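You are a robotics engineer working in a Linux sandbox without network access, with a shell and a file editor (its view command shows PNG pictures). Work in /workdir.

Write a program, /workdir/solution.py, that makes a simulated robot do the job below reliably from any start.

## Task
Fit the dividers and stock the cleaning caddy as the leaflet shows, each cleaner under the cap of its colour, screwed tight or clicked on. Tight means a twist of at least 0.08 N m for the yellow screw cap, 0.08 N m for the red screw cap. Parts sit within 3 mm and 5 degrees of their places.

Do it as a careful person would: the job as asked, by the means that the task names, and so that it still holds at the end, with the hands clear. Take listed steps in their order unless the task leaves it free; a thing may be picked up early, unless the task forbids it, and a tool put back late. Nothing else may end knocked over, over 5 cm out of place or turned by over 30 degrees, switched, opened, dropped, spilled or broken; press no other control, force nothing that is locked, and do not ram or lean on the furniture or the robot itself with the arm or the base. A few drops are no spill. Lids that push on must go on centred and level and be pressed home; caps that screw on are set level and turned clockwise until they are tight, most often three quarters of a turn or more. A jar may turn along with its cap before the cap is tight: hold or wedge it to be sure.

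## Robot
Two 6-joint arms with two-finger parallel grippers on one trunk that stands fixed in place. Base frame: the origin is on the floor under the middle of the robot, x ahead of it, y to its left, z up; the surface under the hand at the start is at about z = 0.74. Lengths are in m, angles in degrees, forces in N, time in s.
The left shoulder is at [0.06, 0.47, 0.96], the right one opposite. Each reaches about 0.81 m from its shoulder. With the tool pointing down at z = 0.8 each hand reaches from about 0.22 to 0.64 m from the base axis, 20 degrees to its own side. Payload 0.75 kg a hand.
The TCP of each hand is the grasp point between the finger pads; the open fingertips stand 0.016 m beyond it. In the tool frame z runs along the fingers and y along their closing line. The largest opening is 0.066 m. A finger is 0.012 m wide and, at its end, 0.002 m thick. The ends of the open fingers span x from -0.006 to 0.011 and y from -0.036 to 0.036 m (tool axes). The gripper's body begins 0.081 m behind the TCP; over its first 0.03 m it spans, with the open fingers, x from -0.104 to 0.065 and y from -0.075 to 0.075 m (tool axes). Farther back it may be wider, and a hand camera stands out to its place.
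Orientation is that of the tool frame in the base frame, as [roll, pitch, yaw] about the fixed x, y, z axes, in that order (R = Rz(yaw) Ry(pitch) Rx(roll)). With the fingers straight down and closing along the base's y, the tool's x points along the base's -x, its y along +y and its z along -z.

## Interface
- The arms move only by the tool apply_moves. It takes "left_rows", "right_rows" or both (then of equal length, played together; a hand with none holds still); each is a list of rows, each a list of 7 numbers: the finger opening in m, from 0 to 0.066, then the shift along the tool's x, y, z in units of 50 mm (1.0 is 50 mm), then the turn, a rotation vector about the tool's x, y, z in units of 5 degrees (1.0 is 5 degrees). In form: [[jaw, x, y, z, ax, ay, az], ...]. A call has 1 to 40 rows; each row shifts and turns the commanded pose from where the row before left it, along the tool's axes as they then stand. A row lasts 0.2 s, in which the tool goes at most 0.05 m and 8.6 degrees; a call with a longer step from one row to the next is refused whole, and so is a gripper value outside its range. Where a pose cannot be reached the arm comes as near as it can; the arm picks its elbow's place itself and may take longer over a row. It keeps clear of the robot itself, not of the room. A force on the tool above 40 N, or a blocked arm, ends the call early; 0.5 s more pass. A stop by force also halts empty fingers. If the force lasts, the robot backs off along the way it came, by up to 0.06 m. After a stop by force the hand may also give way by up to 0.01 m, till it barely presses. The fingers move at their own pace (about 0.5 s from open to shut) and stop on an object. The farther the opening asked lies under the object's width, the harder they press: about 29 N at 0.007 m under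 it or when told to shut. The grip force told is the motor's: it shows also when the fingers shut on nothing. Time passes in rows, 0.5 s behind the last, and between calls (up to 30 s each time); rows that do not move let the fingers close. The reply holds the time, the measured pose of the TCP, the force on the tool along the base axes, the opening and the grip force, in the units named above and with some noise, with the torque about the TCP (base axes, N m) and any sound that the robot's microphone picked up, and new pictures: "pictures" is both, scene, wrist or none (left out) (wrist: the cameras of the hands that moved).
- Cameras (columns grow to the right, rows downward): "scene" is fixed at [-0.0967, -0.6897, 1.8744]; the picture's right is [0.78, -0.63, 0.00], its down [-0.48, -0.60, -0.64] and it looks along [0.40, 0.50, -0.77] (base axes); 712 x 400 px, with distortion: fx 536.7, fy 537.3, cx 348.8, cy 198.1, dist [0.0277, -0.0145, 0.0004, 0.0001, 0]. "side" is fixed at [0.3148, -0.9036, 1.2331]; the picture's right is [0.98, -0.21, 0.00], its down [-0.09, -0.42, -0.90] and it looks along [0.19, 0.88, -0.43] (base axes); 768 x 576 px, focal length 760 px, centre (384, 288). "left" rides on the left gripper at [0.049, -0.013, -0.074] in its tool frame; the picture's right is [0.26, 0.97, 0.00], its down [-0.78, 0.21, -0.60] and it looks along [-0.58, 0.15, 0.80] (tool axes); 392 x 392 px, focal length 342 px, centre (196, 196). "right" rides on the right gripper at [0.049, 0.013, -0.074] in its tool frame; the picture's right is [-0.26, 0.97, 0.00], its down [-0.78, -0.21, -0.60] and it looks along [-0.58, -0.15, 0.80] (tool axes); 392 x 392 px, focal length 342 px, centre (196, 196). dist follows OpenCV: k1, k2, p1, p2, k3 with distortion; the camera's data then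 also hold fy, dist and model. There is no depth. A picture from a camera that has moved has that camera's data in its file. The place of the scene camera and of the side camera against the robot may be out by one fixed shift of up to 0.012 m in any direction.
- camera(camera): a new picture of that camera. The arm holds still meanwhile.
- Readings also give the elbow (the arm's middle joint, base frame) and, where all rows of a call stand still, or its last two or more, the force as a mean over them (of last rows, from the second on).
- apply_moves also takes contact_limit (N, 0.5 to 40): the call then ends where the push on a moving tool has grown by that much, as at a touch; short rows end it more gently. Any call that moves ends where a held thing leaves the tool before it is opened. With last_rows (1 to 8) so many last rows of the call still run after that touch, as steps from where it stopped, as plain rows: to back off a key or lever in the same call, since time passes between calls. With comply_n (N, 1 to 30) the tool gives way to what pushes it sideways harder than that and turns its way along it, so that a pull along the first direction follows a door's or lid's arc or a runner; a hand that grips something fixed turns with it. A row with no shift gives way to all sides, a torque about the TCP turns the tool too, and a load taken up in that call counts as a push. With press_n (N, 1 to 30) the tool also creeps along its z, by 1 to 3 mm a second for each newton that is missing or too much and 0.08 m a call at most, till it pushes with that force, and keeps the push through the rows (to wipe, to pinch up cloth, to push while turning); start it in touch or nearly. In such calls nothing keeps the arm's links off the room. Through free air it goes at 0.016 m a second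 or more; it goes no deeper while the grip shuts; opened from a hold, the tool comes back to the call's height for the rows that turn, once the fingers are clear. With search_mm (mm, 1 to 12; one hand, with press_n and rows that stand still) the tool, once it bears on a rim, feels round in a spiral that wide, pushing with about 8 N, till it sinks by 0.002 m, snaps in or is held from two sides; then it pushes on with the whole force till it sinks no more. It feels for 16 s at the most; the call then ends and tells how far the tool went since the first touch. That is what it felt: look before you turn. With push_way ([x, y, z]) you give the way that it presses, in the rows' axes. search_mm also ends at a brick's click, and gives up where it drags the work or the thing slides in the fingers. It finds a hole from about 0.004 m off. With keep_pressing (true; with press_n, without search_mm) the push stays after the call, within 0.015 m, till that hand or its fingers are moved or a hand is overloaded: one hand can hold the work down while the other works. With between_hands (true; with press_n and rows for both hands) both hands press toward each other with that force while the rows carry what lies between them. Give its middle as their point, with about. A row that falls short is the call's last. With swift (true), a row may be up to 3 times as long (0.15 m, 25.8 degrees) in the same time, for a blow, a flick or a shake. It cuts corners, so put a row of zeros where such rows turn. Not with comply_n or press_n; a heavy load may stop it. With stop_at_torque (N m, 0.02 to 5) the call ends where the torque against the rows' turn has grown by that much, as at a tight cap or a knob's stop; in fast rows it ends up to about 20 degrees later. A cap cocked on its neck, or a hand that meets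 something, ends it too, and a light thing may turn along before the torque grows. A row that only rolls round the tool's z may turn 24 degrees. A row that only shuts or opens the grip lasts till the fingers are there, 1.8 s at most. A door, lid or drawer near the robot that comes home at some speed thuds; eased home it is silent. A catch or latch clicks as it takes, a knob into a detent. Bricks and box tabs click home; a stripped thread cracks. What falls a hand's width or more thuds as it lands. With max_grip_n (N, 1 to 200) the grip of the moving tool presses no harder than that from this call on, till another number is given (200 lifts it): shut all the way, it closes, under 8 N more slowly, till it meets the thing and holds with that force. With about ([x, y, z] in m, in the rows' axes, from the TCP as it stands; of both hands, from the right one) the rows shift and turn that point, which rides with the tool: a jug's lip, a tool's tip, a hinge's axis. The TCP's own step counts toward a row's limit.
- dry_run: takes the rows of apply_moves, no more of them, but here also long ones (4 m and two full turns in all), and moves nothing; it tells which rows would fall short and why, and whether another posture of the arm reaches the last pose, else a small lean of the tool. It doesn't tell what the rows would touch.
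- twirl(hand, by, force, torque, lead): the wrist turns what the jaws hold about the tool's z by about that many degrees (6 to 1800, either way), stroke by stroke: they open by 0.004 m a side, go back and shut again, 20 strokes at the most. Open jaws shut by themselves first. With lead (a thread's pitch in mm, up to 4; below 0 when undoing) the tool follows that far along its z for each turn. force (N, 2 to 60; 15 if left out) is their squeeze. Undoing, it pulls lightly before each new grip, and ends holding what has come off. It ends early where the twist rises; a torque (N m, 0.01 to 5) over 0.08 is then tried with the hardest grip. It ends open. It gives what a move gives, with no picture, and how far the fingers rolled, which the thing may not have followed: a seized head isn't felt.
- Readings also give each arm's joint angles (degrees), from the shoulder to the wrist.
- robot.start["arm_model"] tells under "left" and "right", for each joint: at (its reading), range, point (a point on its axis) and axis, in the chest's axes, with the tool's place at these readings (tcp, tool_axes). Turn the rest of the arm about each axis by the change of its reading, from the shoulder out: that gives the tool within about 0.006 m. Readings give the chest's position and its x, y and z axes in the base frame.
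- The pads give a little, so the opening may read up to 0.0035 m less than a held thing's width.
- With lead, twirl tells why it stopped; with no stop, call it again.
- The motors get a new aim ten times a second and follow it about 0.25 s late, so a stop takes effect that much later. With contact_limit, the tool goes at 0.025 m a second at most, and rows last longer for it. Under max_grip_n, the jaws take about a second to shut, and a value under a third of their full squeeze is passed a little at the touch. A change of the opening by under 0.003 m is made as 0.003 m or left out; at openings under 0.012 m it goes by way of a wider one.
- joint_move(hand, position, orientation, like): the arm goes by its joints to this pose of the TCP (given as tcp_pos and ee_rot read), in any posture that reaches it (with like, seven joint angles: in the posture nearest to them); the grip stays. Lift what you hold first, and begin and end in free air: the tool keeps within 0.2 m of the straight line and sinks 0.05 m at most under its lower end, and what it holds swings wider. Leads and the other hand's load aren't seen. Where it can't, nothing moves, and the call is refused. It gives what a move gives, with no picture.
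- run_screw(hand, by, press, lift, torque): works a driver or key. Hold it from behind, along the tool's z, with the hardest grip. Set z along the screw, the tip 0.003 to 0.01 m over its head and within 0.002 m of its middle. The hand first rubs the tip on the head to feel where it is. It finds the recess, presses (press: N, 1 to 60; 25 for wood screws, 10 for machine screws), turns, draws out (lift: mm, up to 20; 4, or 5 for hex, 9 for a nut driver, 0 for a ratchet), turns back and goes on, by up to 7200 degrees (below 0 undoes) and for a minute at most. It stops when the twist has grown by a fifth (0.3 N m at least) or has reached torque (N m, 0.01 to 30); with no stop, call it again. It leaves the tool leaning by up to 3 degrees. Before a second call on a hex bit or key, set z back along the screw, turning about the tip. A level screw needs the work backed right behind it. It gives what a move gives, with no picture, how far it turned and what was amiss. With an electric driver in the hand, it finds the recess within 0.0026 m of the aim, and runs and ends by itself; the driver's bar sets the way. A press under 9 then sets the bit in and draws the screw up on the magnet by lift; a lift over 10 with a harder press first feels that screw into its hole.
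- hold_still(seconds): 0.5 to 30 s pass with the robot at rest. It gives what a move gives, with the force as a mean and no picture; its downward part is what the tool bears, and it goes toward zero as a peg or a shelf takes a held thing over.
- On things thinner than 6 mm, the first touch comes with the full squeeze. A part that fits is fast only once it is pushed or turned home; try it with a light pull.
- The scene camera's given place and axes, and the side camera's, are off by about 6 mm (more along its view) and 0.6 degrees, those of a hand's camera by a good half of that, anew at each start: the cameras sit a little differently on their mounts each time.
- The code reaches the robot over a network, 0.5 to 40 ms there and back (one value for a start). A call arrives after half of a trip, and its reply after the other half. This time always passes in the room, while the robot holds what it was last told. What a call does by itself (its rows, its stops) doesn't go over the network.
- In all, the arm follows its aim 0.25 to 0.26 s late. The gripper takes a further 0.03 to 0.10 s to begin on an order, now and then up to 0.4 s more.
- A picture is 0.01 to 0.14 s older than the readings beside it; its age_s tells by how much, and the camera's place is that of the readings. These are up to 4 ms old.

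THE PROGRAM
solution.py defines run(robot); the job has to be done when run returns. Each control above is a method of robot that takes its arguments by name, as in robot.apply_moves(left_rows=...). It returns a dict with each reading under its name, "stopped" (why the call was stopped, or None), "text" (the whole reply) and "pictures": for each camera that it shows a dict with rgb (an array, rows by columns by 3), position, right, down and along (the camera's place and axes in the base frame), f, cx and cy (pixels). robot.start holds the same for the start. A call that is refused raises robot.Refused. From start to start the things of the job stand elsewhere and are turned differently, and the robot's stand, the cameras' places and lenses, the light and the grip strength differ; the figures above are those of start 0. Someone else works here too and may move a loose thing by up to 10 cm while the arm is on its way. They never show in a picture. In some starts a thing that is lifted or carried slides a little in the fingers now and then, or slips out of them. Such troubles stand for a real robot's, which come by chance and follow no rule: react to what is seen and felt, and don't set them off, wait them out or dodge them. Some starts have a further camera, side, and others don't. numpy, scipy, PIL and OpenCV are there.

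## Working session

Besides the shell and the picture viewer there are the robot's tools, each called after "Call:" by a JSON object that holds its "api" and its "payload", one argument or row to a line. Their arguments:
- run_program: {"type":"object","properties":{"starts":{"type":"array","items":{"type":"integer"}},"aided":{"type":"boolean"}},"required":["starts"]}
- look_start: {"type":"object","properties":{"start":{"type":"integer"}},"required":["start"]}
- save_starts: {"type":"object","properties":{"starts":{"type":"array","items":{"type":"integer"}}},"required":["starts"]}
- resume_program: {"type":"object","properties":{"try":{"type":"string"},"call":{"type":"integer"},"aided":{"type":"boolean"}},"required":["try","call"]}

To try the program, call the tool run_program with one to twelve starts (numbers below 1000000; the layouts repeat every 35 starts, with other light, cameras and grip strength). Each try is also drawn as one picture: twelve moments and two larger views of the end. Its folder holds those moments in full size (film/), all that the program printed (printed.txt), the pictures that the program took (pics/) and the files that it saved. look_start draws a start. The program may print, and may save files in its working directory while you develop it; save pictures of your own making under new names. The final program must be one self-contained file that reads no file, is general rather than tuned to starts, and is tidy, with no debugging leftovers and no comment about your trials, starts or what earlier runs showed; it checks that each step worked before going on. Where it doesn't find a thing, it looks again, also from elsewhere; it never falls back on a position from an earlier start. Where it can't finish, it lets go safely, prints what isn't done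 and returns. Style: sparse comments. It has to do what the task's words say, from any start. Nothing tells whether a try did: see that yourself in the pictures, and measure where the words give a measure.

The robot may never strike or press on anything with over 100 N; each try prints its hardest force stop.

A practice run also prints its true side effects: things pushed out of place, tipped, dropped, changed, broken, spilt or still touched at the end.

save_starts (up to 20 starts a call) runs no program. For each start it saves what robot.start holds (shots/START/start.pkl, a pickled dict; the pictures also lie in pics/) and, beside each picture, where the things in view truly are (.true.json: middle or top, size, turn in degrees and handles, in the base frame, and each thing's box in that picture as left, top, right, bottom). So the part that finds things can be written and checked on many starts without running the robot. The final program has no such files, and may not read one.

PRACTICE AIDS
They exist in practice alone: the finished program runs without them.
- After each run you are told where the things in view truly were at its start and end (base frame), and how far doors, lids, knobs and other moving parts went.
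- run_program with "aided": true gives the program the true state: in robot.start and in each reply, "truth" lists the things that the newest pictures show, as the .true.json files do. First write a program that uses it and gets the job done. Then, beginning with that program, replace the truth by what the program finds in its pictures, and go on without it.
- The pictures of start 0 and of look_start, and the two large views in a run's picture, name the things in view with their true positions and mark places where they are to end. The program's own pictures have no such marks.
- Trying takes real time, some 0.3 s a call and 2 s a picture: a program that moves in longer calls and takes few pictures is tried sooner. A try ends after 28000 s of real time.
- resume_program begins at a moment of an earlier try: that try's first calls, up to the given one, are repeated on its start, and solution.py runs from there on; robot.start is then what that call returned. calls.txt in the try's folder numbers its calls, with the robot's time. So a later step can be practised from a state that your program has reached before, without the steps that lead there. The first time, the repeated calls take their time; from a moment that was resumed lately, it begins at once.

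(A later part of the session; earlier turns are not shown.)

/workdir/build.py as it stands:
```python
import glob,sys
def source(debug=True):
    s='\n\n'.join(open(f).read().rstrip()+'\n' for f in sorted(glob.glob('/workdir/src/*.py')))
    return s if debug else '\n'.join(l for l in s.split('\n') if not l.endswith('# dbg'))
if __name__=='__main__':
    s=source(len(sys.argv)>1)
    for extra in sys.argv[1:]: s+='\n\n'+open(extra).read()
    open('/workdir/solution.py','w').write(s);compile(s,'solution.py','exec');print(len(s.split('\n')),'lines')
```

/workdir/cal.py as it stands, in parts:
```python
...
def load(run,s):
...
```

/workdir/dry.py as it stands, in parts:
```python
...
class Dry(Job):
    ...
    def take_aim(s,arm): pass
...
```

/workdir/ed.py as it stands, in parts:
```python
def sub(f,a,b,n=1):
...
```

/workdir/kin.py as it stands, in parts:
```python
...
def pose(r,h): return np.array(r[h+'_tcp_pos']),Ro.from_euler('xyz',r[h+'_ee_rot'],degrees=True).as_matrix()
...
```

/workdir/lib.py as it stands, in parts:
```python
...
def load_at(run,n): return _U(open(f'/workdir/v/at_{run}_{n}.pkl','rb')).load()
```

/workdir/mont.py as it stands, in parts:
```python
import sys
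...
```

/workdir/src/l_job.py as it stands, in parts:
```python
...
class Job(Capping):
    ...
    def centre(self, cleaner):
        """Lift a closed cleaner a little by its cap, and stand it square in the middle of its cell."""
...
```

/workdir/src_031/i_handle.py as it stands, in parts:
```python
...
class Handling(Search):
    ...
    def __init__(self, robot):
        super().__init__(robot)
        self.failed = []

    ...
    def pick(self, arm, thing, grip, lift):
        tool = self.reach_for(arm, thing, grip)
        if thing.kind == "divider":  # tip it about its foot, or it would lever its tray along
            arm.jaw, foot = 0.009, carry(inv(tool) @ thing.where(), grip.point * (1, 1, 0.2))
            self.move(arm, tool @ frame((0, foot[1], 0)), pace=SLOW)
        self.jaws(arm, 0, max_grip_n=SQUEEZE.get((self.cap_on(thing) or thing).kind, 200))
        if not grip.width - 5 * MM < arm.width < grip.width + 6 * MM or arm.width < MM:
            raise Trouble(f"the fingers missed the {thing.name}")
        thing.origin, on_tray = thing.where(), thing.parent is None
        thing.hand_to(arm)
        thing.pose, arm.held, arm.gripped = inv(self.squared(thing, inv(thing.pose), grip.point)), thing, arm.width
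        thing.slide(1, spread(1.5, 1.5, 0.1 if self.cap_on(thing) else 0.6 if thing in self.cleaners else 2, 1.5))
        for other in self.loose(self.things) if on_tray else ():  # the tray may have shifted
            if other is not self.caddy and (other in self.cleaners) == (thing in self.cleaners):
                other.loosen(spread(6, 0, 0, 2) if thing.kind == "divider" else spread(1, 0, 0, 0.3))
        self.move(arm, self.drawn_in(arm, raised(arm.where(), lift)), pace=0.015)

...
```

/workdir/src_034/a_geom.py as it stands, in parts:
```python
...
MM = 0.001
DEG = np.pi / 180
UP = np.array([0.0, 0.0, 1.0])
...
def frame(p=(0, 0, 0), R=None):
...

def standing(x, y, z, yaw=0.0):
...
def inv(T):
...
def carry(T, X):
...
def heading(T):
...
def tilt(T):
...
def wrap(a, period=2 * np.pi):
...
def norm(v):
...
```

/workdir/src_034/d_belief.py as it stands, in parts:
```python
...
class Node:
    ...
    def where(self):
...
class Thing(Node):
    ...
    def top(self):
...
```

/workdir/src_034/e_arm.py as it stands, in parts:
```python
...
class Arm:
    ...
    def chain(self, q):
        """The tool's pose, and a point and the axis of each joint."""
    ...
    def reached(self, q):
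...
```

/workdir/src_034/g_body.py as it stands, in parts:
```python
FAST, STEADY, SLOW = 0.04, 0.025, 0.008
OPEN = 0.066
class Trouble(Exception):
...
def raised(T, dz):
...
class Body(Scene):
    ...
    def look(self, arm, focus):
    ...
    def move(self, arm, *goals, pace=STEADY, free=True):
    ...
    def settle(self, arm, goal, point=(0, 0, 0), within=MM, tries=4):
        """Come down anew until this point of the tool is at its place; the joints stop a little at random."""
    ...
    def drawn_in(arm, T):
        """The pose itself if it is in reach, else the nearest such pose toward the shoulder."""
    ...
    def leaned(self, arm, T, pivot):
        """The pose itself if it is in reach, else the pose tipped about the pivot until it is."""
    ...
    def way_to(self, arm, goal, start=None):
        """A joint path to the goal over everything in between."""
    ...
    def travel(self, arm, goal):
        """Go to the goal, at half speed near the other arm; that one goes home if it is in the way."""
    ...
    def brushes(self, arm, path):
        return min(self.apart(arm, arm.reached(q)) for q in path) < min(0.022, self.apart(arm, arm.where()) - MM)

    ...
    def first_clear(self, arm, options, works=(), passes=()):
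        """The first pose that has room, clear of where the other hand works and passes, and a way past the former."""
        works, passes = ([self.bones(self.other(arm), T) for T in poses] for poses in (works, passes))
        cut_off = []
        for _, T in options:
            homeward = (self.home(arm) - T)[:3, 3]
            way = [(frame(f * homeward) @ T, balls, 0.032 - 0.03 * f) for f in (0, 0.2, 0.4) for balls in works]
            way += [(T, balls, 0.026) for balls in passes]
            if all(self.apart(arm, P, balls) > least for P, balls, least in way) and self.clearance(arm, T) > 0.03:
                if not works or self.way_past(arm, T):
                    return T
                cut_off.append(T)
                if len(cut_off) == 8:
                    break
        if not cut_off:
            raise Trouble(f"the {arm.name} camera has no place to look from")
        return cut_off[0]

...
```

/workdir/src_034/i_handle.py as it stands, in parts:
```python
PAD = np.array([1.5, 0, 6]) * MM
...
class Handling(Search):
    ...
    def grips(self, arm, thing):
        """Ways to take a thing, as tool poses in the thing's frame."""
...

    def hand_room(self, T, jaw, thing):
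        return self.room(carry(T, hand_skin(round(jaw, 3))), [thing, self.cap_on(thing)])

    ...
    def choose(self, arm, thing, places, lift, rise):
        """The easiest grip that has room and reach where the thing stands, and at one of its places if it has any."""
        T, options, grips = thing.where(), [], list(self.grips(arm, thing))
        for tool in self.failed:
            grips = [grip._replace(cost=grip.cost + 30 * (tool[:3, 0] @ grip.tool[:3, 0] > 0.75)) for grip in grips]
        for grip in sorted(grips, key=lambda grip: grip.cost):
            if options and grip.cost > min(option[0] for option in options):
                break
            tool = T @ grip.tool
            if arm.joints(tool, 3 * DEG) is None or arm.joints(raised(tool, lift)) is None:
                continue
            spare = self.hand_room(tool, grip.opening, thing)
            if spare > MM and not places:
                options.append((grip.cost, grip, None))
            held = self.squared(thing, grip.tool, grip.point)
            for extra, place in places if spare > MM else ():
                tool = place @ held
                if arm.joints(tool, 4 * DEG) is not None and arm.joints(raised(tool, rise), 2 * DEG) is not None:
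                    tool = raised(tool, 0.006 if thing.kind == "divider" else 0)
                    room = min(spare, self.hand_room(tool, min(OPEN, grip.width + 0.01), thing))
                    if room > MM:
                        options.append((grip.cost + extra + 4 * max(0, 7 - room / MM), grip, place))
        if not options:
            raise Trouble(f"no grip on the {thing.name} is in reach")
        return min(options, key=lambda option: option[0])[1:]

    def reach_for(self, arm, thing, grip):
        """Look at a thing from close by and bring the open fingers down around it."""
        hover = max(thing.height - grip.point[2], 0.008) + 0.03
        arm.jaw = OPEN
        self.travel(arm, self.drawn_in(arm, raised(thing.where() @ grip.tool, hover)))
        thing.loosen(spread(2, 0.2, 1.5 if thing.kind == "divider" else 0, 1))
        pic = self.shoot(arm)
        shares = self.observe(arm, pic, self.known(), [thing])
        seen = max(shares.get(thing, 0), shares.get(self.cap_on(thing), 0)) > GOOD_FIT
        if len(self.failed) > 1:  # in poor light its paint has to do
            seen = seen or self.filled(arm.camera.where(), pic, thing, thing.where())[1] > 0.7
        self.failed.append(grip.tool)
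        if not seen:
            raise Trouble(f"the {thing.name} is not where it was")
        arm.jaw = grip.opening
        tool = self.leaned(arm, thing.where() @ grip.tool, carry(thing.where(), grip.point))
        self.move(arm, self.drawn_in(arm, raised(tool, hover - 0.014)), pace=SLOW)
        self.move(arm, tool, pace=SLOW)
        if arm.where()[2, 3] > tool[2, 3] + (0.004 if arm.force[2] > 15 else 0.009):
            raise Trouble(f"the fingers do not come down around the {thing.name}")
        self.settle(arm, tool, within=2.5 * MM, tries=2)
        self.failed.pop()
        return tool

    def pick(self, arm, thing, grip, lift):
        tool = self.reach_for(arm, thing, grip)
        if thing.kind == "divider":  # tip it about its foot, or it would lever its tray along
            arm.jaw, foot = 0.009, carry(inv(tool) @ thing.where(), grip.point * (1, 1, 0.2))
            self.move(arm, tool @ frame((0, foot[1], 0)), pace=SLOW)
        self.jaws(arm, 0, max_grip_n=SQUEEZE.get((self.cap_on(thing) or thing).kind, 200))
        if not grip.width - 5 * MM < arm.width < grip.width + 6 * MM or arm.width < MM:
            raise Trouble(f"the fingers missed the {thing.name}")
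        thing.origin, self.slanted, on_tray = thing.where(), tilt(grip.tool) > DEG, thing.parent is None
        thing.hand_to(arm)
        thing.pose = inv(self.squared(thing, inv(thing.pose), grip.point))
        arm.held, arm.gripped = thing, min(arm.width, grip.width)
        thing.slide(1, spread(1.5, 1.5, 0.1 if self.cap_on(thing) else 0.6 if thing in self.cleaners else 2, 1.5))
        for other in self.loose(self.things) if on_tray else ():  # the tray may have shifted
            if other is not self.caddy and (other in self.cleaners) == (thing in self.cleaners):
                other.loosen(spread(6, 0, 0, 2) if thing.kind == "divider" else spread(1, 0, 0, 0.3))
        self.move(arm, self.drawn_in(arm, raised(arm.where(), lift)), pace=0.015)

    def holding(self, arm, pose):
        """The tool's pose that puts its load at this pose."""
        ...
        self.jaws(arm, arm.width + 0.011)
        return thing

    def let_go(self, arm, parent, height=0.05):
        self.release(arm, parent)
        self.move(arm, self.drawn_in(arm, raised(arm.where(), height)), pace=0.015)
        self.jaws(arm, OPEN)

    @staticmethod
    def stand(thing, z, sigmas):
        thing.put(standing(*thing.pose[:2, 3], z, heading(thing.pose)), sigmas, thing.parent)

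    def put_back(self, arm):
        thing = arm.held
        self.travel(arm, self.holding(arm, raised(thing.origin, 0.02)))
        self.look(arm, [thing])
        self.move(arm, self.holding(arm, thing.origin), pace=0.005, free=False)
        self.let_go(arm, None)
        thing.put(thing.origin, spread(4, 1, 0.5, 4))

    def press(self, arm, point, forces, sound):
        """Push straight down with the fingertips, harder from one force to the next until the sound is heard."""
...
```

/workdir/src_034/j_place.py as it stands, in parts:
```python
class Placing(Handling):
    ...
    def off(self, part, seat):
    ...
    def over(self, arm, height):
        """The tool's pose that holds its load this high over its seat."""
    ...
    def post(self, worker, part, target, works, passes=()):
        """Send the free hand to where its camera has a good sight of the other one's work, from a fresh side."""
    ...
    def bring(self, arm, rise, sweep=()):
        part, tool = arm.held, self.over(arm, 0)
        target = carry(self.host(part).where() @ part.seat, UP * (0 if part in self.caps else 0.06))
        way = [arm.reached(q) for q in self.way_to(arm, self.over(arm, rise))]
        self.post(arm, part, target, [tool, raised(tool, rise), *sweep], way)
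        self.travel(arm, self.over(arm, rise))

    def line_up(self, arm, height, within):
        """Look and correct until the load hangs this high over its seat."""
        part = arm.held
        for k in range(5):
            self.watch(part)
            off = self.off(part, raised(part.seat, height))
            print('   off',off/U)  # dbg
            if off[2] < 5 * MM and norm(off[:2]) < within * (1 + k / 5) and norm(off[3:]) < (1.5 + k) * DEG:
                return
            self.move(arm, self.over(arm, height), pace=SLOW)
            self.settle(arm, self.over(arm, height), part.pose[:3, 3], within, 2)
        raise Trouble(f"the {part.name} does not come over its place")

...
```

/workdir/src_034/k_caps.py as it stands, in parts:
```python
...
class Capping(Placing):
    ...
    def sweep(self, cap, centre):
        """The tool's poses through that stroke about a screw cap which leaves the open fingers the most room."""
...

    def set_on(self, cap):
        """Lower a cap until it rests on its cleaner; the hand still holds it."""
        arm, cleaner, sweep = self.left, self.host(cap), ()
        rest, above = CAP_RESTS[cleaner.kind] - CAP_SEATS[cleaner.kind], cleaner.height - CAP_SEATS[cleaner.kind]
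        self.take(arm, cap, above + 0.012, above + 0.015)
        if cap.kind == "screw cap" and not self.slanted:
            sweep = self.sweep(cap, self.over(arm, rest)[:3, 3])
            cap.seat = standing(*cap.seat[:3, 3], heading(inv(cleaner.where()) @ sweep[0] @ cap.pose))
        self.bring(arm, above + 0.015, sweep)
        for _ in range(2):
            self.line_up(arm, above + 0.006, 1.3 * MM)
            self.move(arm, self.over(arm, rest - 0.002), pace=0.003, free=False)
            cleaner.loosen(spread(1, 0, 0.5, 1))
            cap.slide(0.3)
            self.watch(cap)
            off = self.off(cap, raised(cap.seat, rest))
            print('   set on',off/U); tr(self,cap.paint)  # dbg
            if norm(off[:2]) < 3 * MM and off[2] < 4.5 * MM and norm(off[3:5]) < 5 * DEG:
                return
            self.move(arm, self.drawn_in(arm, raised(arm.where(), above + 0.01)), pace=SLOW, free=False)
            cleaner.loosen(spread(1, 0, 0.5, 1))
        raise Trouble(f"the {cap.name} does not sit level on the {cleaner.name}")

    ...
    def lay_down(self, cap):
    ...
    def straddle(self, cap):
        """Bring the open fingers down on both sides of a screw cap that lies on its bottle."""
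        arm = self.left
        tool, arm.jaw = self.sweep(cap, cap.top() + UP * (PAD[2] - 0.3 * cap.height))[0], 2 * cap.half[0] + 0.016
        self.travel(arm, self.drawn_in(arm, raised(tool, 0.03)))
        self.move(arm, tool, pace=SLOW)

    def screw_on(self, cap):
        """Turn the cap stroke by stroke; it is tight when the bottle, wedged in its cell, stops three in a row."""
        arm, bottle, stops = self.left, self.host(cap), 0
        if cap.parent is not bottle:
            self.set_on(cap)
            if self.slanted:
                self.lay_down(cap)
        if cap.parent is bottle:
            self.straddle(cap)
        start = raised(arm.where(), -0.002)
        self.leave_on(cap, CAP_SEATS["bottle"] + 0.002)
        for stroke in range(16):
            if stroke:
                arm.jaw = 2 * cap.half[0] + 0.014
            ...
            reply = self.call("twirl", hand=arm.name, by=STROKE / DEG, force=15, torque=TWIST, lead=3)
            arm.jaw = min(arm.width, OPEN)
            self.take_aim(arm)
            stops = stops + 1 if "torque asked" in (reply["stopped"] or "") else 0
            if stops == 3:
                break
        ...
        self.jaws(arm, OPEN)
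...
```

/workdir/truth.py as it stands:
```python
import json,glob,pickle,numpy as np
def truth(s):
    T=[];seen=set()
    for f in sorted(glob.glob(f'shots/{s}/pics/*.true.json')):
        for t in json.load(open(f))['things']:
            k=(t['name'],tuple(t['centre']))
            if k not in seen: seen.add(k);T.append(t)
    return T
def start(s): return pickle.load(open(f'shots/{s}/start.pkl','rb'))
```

```bash
cd /workdir && sleep 100; cat v/t41.txt; cat > t42.py <<'EOF'
from lib import *
for f in sorted(glob.glob('v/moves_*.pkl')):
    M=pickle.load(open(f,'rb'));print(f)
    for arm in('left','right'):
        for j in (0,1,2,4):
            s=''
            for w in(1,-1):
                for big in (0,1):
                    x=[]
                    for m in M:
                        if m['arm']!=arm or not m['free'] or m['aimed'] is None or m['held'] in('bottle','can','shaker','caddy'): continue
                        P=np.r_[m['before'][j],m['path'][:,j]]*w
                        run=P[-1]-P[-6:].min()
                        if m['way'][j]*w>.99 and (run>2*DEG)==big and run>0.3*DEG: x.append((wrap(m['q']-m['aimed'])-m['rest'])[j]/DEG)
                    s+='  %+d %s n%3d %5.2f±%.2f'%(w,'big' if big else 'sml',len(x),np.mean(x or [0]),np.std(x or [0]))
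            print('  ',arm[0],j,s)
EOF
python3 t42.py
```

```text
417 891 895
358 761 765
293 622 626
347 724 728
418 867 871
v/moves_029_start43.pkl
   l 0   +1 sml n  9 -0.13±0.10  +1 big n 25 -0.05±0.20  -1 sml n 11  0.18±0.11  -1 big n 26  0.00±0.23
   l 1   +1 sml n 67 -0.34±0.32  +1 big n 48 -0.51±0.49  -1 sml n 12  1.57±0.35  -1 big n 44  1.05±0.61
   l 2   +1 sml n 44  0.28±0.42  +1 big n 53  0.13±0.46  -1 sml n 14  0.97±0.49  -1 big n 54  1.03±0.85
   l 4   +1 sml n 10 -0.27±0.32  +1 big n 59 -0.36±0.46  -1 sml n 42 -0.01±0.30  -1 big n 72  0.16±0.34
   r 0   +1 sml n  5 -0.12±0.11  +1 big n 16 -0.17±0.27  -1 sml n  3  0.14±0.07  -1 big n 23 -0.10±0.18
   r 1   +1 sml n 17 -0.44±0.26  +1 big n 30 -0.32±0.41  -1 sml n  1  1.78±0.00  -1 big n 19  1.19±0.40
   r 2   +1 sml n 11 -0.16±0.38  +1 big n 21 -0.45±0.46  -1 sml n  3  0.71±0.18  -1 big n 30  0.43±0.73
   r 4   +1 sml n  1 -0.72±0.00  +1 big n 27 -0.05±0.43  -1 sml n 11  0.24±0.31  -1 big n 27  0.35±0.33
v/moves_030_start46.pkl
   l 0   +1 sml n  5 -0.16±0.13  +1 big n 24 -0.07±0.13  -1 sml n  7  0.14±0.05  -1 big n 27  0.02±0.17
   l 1   +1 sml n 58 -0.34±0.17  +1 big n 42 -0.50±0.28  -1 sml n 11  1.65±0.21  -1 big n 38  1.17±0.50
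   l 2   +1 sml n 37  0.21±0.46  +1 big n 38  0.25±0.36  -1 sml n 17  1.17±0.23  -1 big n 48  1.31±0.49
   l 4   +1 sml n  7 -0.42±0.28  +1 big n 60 -0.38±0.27  -1 sml n 30  0.08±0.36  -1 big n 56  0.14±0.33
   r 0   +1 sml n  3 -0.12±0.03  +1 big n 12 -0.07±0.18  -1 sml n  1  0.27±0.00  -1 big n 18 -0.02±0.17
   r 1   +1 sml n 17 -0.32±0.42  +1 big n 26 -0.48±0.34  -1 sml n  1  1.58±0.00  -1 big n 18  1.22±0.52
   r 2   +1 sml n 12 -0.03±0.47  +1 big n 19 -0.04±0.51  -1 sml n  3  1.24±0.28  -1 big n 27  1.01±0.77
   r 4   +1 sml n  1  0.68±0.00  +1 big n 26 -0.42±0.40  -1 sml n  8  0.05±0.33  -1 big n 27  0.22±0.36
v/moves_031_start47.pkl
   l 0   +1 sml n  3 -0.19±0.08  +1 big n 16  0.02±0.15  -1 sml n 10  0.23±0.09  -1 big n 19  0.14±0.22
   l 1   +1 sml n 50 -0.25±0.20  +1 big n 33 -0.44±0.34  -1 sml n 11  1.52±0.28  -1 big n 37  1.33±0.36
   l 2   +1 sml n 46  0.42±0.46  +1 big n 36  0.25±0.61  -1 sml n 16  0.99±0.57  -1 big n 33  1.34±0.65
   l 4   +1 sml n  5 -0.35±0.15  +1 big n 42 -0.43±0.41  -1 sml n 38 -0.19±0.33  -1 big n 57  0.10±0.37
   r 0   +1 sml n  7 -0.18±0.08  +1 big n 14 -0.07±0.15  -1 sml n  0  0.00±0.00  -1 big n 20 -0.10±0.18
   r 1   +1 sml n 13 -0.37±0.26  +1 big n 36 -0.40±0.35  -1 sml n  2  1.60±0.34  -1 big n 15  1.07±0.48
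   r 2   +1 sml n 14  0.12±0.26  +1 big n 19  0.00±0.34  -1 sml n  2  1.00±0.21  -1 big n 32  1.23±0.67
   r 4   +1 sml n  1 -0.12±0.00  +1 big n 27 -0.42±0.40  -1 sml n  9  0.16±0.15  -1 big n 29  0.22±0.29
v/moves_031_start55.pkl
   l 0   +1 sml n 10 -0.09±0.05  +1 big n 17 -0.06±0.24  -1 sml n  5  0.22±0.06  -1 big n 15  0.04±0.22
   l 1   +1 sml n 47 -0.27±0.26  +1 big n 34 -0.46±0.43  -1 sml n 10  1.70±0.25  -1 big n 35  1.41±0.52
   l 2   +1 sml n 30  0.49±0.54  +1 big n 35  0.24±0.43  -1 sml n 16  1.11±0.67  -1 big n 32  1.36±0.74
   l 4   +1 sml n  9 -0.60±0.26  +1 big n 40 -0.44±0.45  -1 sml n 24 -0.17±0.44  -1 big n 53 -0.01±0.30
   r 0   +1 sml n  6 -0.25±0.15  +1 big n 10 -0.19±0.24  -1 sml n  0  0.00±0.00  -1 big n 19 -0.16±0.11
   r 1   +1 sml n 12 -0.66±0.19  +1 big n 28 -0.85±0.38  -1 sml n  2  1.75±0.57  -1 big n 14  0.47±0.62
   r 2   +1 sml n 10 -0.24±0.29  +1 big n 13 -0.21±0.43  -1 sml n  5  0.59±0.38  -1 big n 26  0.60±0.97
   r 4   +1 sml n  2 -0.29±0.09  +1 big n 27 -0.28±0.58  -1 sml n  8 -0.01±0.29  -1 big n 20  0.36±0.30
v/moves_034_start60.pkl
   l 0   +1 sml n 13 -0.20±0.13  +1 big n 28 -0.10±0.22  -1 sml n  7  0.17±0.15  -1 big n 27  0.07±0.25
   l 1   +1 sml n 55 -0.31±0.38  +1 big n 54 -0.36±0.35  -1 sml n 13  1.14±0.53  -1 big n 45  1.25±0.66
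   l 2   +1 sml n 56  0.61±0.75  +1 big n 45  0.41±0.54  -1 sml n 17  1.44±0.61  -1 big n 57  1.42±0.69
   l 4   +1 sml n 16 -0.54±0.51  +1 big n 62 -0.52±0.39  -1 sml n 48 -0.18±0.48  -1 big n 64  0.00±0.35
   r 0   +1 sml n 10 -0.16±0.14  +1 big n 21 -0.10±0.19  -1 sml n  2 -0.10±0.20  -1 big n 17  0.05±0.30
   r 1   +1 sml n 12 -0.50±0.52  +1 big n 36 -0.43±0.48  -1 sml n  2  1.58±0.02  -1 big n 22  0.99±0.52
   r 2   +1 sml n 10  0.24±0.46  +1 big n 25  0.12±0.63  -1 sml n  2  1.59±0.29  -1 big n 38  1.29±0.96
   r 4   +1 sml n  3 -0.17±0.35  +1 big n 29 -0.73±0.48  -1 sml n  8 -0.17±0.22  -1 big n 33  0.24±0.39
```

```bash
cd /workdir && cat > t43.py <<'EOF'
from lib import *
M=pickle.load(open('v/moves_034_start60.pkl','rb'))
job=load_at('031_start47',160);A={a.name:a for a in job.arms}
for m in M:
    if 660<=m['n']<=724 and m['arm']=='left':
        a=A['left'];g=m['path'][-1];J=[0,1,2,4]
        print(m['n'],m['who'][1][:6],int(m['free']),'miss',(a.chain(m['q'])[0]-a.chain(g)[0])[:3,3]/MM,'dq',((m['q']-g)/DEG)[J],'way',m['way'][J],'sag',m['sag'][J]/DEG,'e',((m['q']-m['aimed']-m['rest'])/DEG)[J])
EOF
python3 t43.py | sed 's/  */ /g'
```

```text
660 pick 1 miss [ -1.23 -0.29 -3.45] dq [ 0.05 0.42 -0.03 -0.00] way [ -0.02 -1.00 -1.00 1.00] sag [ -0.28 0.86 0.59 -0.14] e [ -0.23 2.18 1.15 -0.44]
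662 bring 1 miss [ -2.12 1.59 3.76] dq [ 0.18 -1.26 1.58 -0.88] way [ 1.00 1.00 1.00 -1.00] sag [ -0.28 1.21 0.58 -0.14] e [ -0.26 -0.94 1.55 -0.72]
665 line_u 1 miss [ -1.74 1.12 -5.50] dq [ 0.12 -0.10 1.27 -0.85] way [ -1.00 1.00 -1.00 1.00] sag [ -0.23 0.06 0.85 -0.32] e [ 0.04 -0.94 2.73 -1.47]
666 settle 1 miss [ 0.35 3.31 -5.76] dq [ -0.23 0.19 0.83 -0.11] way [ -0.99 1.00 1.00 -1.00] sag [ -0.18 0.03 1.00 -0.70] e [ -0.27 -0.68 1.23 -0.51]
667 settle 1 miss [ -2.15 1.81 -4.85] dq [ 0.11 0.21 0.61 -0.01] way [ 1.00 -0.16 1.00 -1.00] sag [ -0.25 0.08 1.00 -0.70] e [ -0.29 0.44 1.01 -0.41]
670 line_u 1 miss [ -0.89 1.62 -5.31] dq [ 0.04 0.20 0.68 -0.25] way [ -0.62 1.00 -1.00 1.00] sag [ -0.22 0.08 1.00 -0.70] e [ -0.09 -0.61 2.28 -1.25]
671 settle 1 miss [ -1.79 1.32 -3.11] dq [ 0.03 0.14 0.41 0.08] way [ -0.42 -0.84 1.00 -1.00] sag [ -0.22 0.14 1.00 -0.70] e [ -0.12 1.03 0.81 -0.32]
672 settle 1 miss [ -1.69 2.81 -3.70] dq [ 0.05 -0.12 1.02 -0.08] way [ -0.34 -0.84 1.00 -1.00] sag [ -0.22 0.14 1.00 -0.70] e [ -0.12 0.78 1.42 -0.48]
675 line_u 1 miss [ -0.88 2.94 -3.61] dq [ 0.01 -0.44 1.59 -0.59] way [ 0.09 1.00 -1.00 1.00] sag [ -0.22 0.06 1.00 -0.70] e [ -0.23 -1.28 3.19 -1.59]
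676 settle 1 miss [ -1.58 3.03 -5.81] dq [ 0.00 0.26 0.74 0.14] way [ -0.08 0.89 1.00 -1.00] sag [ -0.22 -0.31 1.00 -0.70] e [ -0.21 -0.85 1.14 -0.26]
677 settle 1 miss [ -1.68 4.32 -4.40] dq [ -0.01 -0.69 2.25 -0.72] way [ -0.01 -0.96 1.00 -1.00] sag [ -0.22 -0.20 1.00 -0.66] e [ -0.23 -0.02 2.65 -1.08]
680 line_u 1 miss [ -1.47 4.45 -5.93] dq [ -0.07 -0.53 2.25 -0.75] way [ 0.52 1.00 -1.00 1.00] sag [ -0.22 -0.42 1.00 -0.70] e [ -0.37 -1.84 3.85 -1.75]
681 settle 1 miss [ -0.88 3.35 -5.93] dq [ -0.08 0.33 0.63 0.23] way [ 0.74 0.77 1.00 -1.00] sag [ -0.22 -0.87 1.00 -0.70] e [ -0.41 -1.23 1.03 -0.17]
682 settle 1 miss [ -0.78 2.84 -6.03] dq [ -0.04 -0.21 1.63 -0.74] way [ 0.77 -1.00 1.00 -1.00] sag [ -0.22 -0.71 1.00 -0.57] e [ -0.38 -0.02 2.03 -1.01]
685 line_u 1 miss [ -0.88 2.91 -5.69] dq [ -0.08 0.38 0.48 0.26] way [ 0.45 1.00 -1.00 1.00] sag [ -0.22 -0.77 1.00 -0.70] e [ -0.36 -1.29 2.08 -0.74]
686 settle 1 miss [ -1.19 3.10 -5.69] dq [ -0.03 -0.19 1.53 -0.53] way [ 0.76 -1.00 1.00 -1.00] sag [ -0.22 -0.66 1.00 -0.62] e [ -0.36 0.06 1.93 -0.85]
687 settle 1 miss [ -0.99 2.59 -5.69] dq [ 0.00 0.92 -0.55 1.01] way [ 0.26 0.65 1.00 -1.00] sag [ -0.22 -0.71 1.00 -0.70] e [ -0.26 -0.38 -0.15 0.61]
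689 back_o 0 miss [ -0.53 -0.27 -8.21] dq [ 0.03 0.55 0.60 -0.56] way [ -0.37 -1.00 -1.00 1.00] sag [ -0.22 -0.34 0.55 0.21] e [ -0.13 1.10 1.75 -0.65]
695 seek 1 miss [ -0.51 -0.26 -1.07] dq [ 0.28 0.17 0.05 0.05] way [ -1.00 -1.00 1.00 1.00] sag [ -0.22 -0.34 0.55 0.21] e [ 0.21 0.72 -0.00 -0.04]
701 bring 1 miss [ -0.38 0.49 -8.90] dq [ -0.03 0.82 0.20 -0.30] way [ 1.00 1.00 -1.00 1.00] sag [ -0.01 -0.25 0.56 0.21] e [ -0.19 -0.33 1.37 -0.40]
704 line_u 1 miss [ -0.39 1.39 -6.11] dq [ -0.00 0.30 0.65 -0.36] way [ 0.77 -1.00 1.00 -1.00] sag [ -0.02 -0.00 0.70 -0.03] e [ -0.13 1.19 0.75 -0.09]
705 settle 1 miss [ -0.20 0.67 -5.01] dq [ -0.01 -0.08 1.13 -0.91] way [ -0.00 -1.00 1.00 -1.00] sag [ -0.02 0.22 0.89 -0.13] e [ -0.03 1.04 1.42 -0.75]
706 settle 1 miss [ -1.21 2.37 -5.81] dq [ 0.00 0.02 1.15 -0.41] way [ 0.11 0.63 1.00 -1.00] sag [ -0.02 0.20 1.00 -0.56] e [ -0.03 -0.34 1.55 -0.66]
709 line_u 1 miss [ -0.43 0.46 -3.07] dq [ -0.00 0.60 -0.51 0.45] way [ -0.09 1.00 -1.00 1.00] sag [ -0.02 0.20 1.00 -0.56] e [ -0.01 -0.11 1.09 -0.40]
712 set_on 0 miss [ -0.75 -0.95 9.54] dq [ 0.06 -0.76 -0.40 0.57] way [ 0.10 -1.00 1.00 -1.00] sag [ -0.02 0.38 0.85 -0.42] e [ 0.03 0.52 -0.15 0.45]
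716 set_on 0 miss [ 1.10 -1.39 -0.60] dq [ -0.03 1.27 -2.33 1.25] way [ -0.10 1.00 -1.00 1.00] sag [ -0.02 0.38 0.85 -0.42] e [ -0.03 0.75 -0.88 0.53]
719 line_u 1 miss [ -0.47 0.63 -6.13] dq [ 0.06 1.24 -1.14 0.84] way [ 0.78 1.00 1.00 -1.00] sag [ -0.02 0.38 0.85 -0.42] e [ -0.07 0.71 -0.89 0.72]
720 settle 1 miss [ -1.28 0.19 -3.84] dq [ 0.04 -0.06 0.88 -0.64] way [ -0.68 -1.00 1.00 -1.00] sag [ -0.02 0.75 -0.22 0.35] e [ 0.13 1.59 0.06 0.01]
721 settle 1 miss [ -0.28 0.88 -4.15] dq [ 0.01 0.33 0.19 -0.05] way [ -0.41 -0.58 1.00 -1.00] sag [ -0.02 0.73 0.04 0.16] e [ 0.05 1.58 -0.36 0.41]
724 set_on 0 miss [ -0.60 0.86 1.63] dq [ 0.02 -0.84 1.30 -0.69] way [ -0.99 -1.00 1.00 -1.00] sag [ -0.02 0.73 0.04 0.16] e [ 0.15 0.79 0.74 -0.24]
```

```bash
cd /workdir && cat src/a_geom.py | sed -n 1,90p; grep -n "slanted" src/* devrun.py x4.py
```

```text
from collections import namedtuple
from functools import lru_cache
from itertools import product

import cv2
import numpy as np
from scipy.linalg import block_diag
from scipy.spatial import ConvexHull
from scipy.spatial.transform import Rotation

MM = 0.001
DEG = np.pi / 180
UP = np.array([0.0, 0.0, 1.0])
TABLE = 0.74


def rot(v):
    return cv2.Rodrigues(np.asarray(v, float))[0]


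def rotvec(R):
    return Rotation.from_matrix(R).as_rotvec()


def frame(p=(0, 0, 0), R=None):
    T = np.eye(4)
    T[:3, 3] = p
    if R is not None:
        T[:3, :3] = R
    return T


def standing(x, y, z, yaw=0.0):
    return frame((x, y, z), rot(UP * yaw))


def inv(T):
    return frame(-T[:3, :3].T @ T[:3, 3], T[:3, :3].T)


def carry(T, X):
    return np.asarray(X) @ T[:3, :3].T + T[:3, 3]


def nudge(T, d):
    """Shift a pose by d[:3] and turn it about its own origin by d[3:], both in the outer frame."""
    return frame(T[:3, 3] + d[:3], rot(d[3:]) @ T[:3, :3])


def gap(A, B):
    return np.r_[B[:3, 3] - A[:3, 3], rotvec(B[:3, :3] @ A[:3, :3].T)]


def heading(T):
    return np.arctan2(T[1, 0] - T[0, 1], T[0, 0] + T[1, 1])


def tilt(T):
    return np.arccos(np.clip(abs(T[2, 2]), 0, 1))


def wrap(a, period=2 * np.pi):
    return (a + period / 2) % period - period / 2


def norm(v):
    return float(np.linalg.norm(v))


def ramp(x, lo, hi):
    return np.clip((x - lo) / (hi - lo), 0, 1)


def spread(side, height, lean, yaw):
    """Standard deviations of a pose, from mm and degrees."""
    return np.array([side * MM, side * MM, height * MM, lean * DEG, lean * DEG, yaw * DEG])


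def skew(v):
    return np.array([[0, -v[2], v[1]], [v[2], 0, -v[0]], [-v[1], v[0], 0]])


class Solid:
    """A convex piece of a thing: its corners in mm, its paint, and whether its outline is measured."""

    def __init__(self, corners, paint, traced=True):
        self.verts = np.asarray(corners, float) * MM
        self.paint, self.traced = paint, traced
        planes = ConvexHull(self.verts).equations
        self.planes = planes[np.unique(planes.round(6), axis=0, return_index=True)[1]]
src/i_handle.py:18:        self.failed, self.slanted = [], False
src/i_handle.py:116:        thing.origin, self.slanted, on_tray = thing.where(), tilt(grip.tool) > DEG, thing.parent is None
src/k_caps.py:27:        if cap.kind == "screw cap" and not self.slanted:
src/k_caps.py:102:            if self.slanted:
src/l_job.py:70:        """Draw the tray nearer if a slanted grip would jam a divider in its clips; slide it back for the last."""
```

```bash
cd /workdir && python3 - <<'EOF'
from ed import sub
# dividers: level grip, jam check
sub('i_handle.py','self.failed, self.slanted = [], False','self.failed = []')
sub('i_handle.py','''    def hand_room(self, T, jaw, thing):''','''    def taking(self, thing, grip):
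        """The tool's pose for a grip. A divider's lean is not followed: held so, it would jam in its clips."""
        T = thing.where()
        if thing in self.dividers:
            T = standing(*carry(T, grip.point), heading(T)) @ frame(-grip.point)
        return T @ grip.tool

    def hand_room(self, T, jaw, thing):''')
sub('i_handle.py','T, options, grips = thing.where(), [], list(self.grips(arm, thing))','options, grips = [], list(self.grips(arm, thing))')
sub('i_handle.py','''            tool = T @ grip.tool
''','''            tool = self.taking(thing, grip)
''')
sub('i_handle.py','raised(thing.where() @ grip.tool, hover)','raised(self.taking(thing, grip), hover)')
sub('i_handle.py','self.leaned(arm, thing.where() @ grip.tool, carry','self.leaned(arm, self.taking(thing, grip), carry')
sub('i_handle.py','thing.origin, self.slanted, on_tray = thing.where(), tilt(grip.tool) > DEG, thing.parent is None','thing.origin, on_tray = thing.where(), thing.parent is None')
sub('i_handle.py','''        self.move(arm, self.drawn_in(arm, raised(arm.where(), lift)), pace=0.015)

    def holding''','''        lifted = self.drawn_in(arm, raised(arm.where(), lift))
        self.move(arm, lifted, pace=0.015)
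        if thing in self.dividers and arm.where()[2, 3] < lifted[2, 3] - 0.014:
            self.failed.append(grip.tool)
            self.lower_back(arm)
            raise Trouble(f"the {thing.name} sticks")

    def holding''')
sub('i_handle.py','''        thing = arm.held
        self.travel(arm, self.holding(arm, raised(thing.origin, 0.02)))
        self.look(arm, [thing])
        self.move(''','''        self.travel(arm, self.holding(arm, raised(arm.held.origin, 0.02)))
        self.look(arm, [arm.held])
        self.lower_back(arm)

    def lower_back(self, arm):
        thing = arm.held
        self.move(''')
# approach helper
sub('j_place.py','''        way = [arm.reached(q) for q in self.way_to(arm, self.over(arm, rise))]
        self.post(arm, part, target, [tool, raised(tool, rise), *sweep], way)
        self.travel(arm, self.over(arm, rise))
''','''        self.approach(arm, self.over(arm, rise), part, target, [tool, raised(tool, rise), *sweep])

    def approach(self, arm, goal, part, target, works):
        self.post(arm, part, target, works, [arm.reached(q) for q in self.way_to(arm, goal)])
        self.travel(arm, goal)
''')
sub('j_place.py','''        part = arm.held
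        for k in range(5):''','''        part, aim = arm.held, height
        for k in range(5):''')
sub('j_place.py','''            self.move(arm, self.over(arm, height), pace=SLOW)
            self.settle(arm, self.over(arm, height), part.pose[:3, 3], within, 2)
''','''            if k and off[2] < -3 * MM:  # it may be dragging
                aim += 3 * MM
            self.move(arm, self.over(arm, aim), pace=SLOW)
            self.settle(arm, self.over(arm, aim), part.pose[:3, 3], within, 2)
''')
# screw caps
sub('k_caps.py','''    def set_on(self, cap):
        """Lower a cap until it rests on its cleaner; the hand still holds it."""''','''    @staticmethod
    def held_square(cap):
        return tilt(cap.pose) < 4.5 * DEG and norm(inv(cap.pose)[:2, 3]) < 4 * MM

    def set_on(self, cap):
        """Lower a cap until it rests on its cleaner; returns whether the hand holds it ready for turning."""''')
sub('k_caps.py','and not self.slanted:','and self.held_square(cap):')
sub('k_caps.py','''norm(off[3:5]) < 5 * DEG:
                return
''','''norm(off[3:5]) < 5 * DEG:
                return bool(sweep) and self.held_square(cap)
''')
sub('k_caps.py','''        tool, arm.jaw = self.sweep(cap, cap.top() + UP * (PAD[2] - 0.3 * cap.height))[0], 2 * cap.half[0] + 0.016
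        self.travel(arm, self.drawn_in(arm, raised(tool, 0.03)))
        self.move(arm, tool, pace=SLOW)
''','''        sweep, arm.jaw = self.sweep(cap, cap.top()), 2 * cap.half[0] + 0.016
        self.approach(arm, self.drawn_in(arm, raised(sweep[0], 0.03)), cap, cap.centre(), sweep)
        self.move(arm, sweep[0], pace=SLOW)
        self.settle(arm, sweep[0], within=2 * MM, tries=2)
''')
sub('k_caps.py','''        if cap.parent is not bottle:
            self.set_on(cap)
            if self.slanted:
                self.lay_down(cap)
''','''        if cap.parent is not bottle and not self.set_on(cap):
            self.lay_down(cap)
''')
sub('k_caps.py','start = raised(arm.where(), -0.002)','start = raised(arm.where(), min(0, cap.top()[2] - arm.where()[2, 3]) - 0.002)')
sub('k_caps.py','''            arm.jaw = min(arm.width, OPEN)
            self.take_aim(arm)
            stops = stops + 1 if "torque asked" in (reply["stopped"] or "") else 0
''','''            arm.jaw, stopped = min(arm.width, OPEN), reply["stopped"] or ""
            self.take_aim(arm)
            if "nothing" in stopped:
                raise Trouble(f"the fingers have lost the {cap.name}")
            stops = stops + 1 if "torque asked" in stopped else 0
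''')
EOF
python3 dry.py 25 6
```

```text
25 [] rows 2592 shots 166 100s []
     stock purple shaker ARM left follow travel post 10
6 [] rows 2415 shots 165 71s []
     stock purple shaker ARM left follow travel post 10
```

```bash
cd /workdir && grep NEAR v/dry25.txt v/dry6.txt; rm -rf src_035 && cp -r src src_035 && python3 build.py && python3 lint.py
```

```text
v/dry25.txt:NEAR stock purple shaker left 3 12 10 balls 26 [  0.35   0.21   0.95] [  0.27   0.03   0.90]
v/dry25.txt:NEAR stock purple shaker left 4 12 12 balls 25 [  0.36   0.20   0.95] [  0.27   0.03   0.90]
v/dry6.txt:NEAR stock purple shaker left 3 11 10 balls 27 [  0.36   0.21   0.93] [  0.27   0.03   0.90]
v/dry6.txt:NEAR stock purple shaker left 4 11 13 balls 27 [  0.37   0.20   0.94] [  0.27   0.03   0.90]
2167 lines
undefined refusal 1041
undefined trouble 2105
```

```bash
cd /workdir && rm -rf src_t && cp -r src src_t && sed -i 's/< min(0.022, self.apart/< min(0.029, self.apart/; s/(T, balls, 0.026) for balls/(T, balls, 0.032) for balls/' src_t/g_body.py && (SRC=src_t python3 dry.py 25 6 3 15 > v/d1.txt &  python3 dry.py 3 15 11 18 > v/d0.txt; wait); cat v/d0.txt; echo; cat v/d1.txt
```

```text
3 [] rows 2446 shots 169 75s []
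     stock purple shaker ARM left follow travel post 10
15 [] rows 2423 shots 165 80s []
     stock purple shaker ARM left follow travel post 10
11 [] rows 2628 shots 171 84s []
     stock purple shaker ARM left follow travel post 10
18 [] rows 2415 shots 164 79s []
     stock purple shaker ARM left follow travel post 11

25 [] rows 2558 shots 166 88s []
6 [] rows 2398 shots 165 78s []
3 [] rows 2396 shots 169 84s []
15 [] rows 2394 shots 165 83s []
```

```bash
cd /workdir && cp src_t/g_body.py src/ && rm -rf src_t src_035 && cp -r src src_035 && python3 build.py && python3 lint.py; cp solution.py final_035.py
```

```text
2167 lines
undefined refusal 1041
undefined trouble 2105
```

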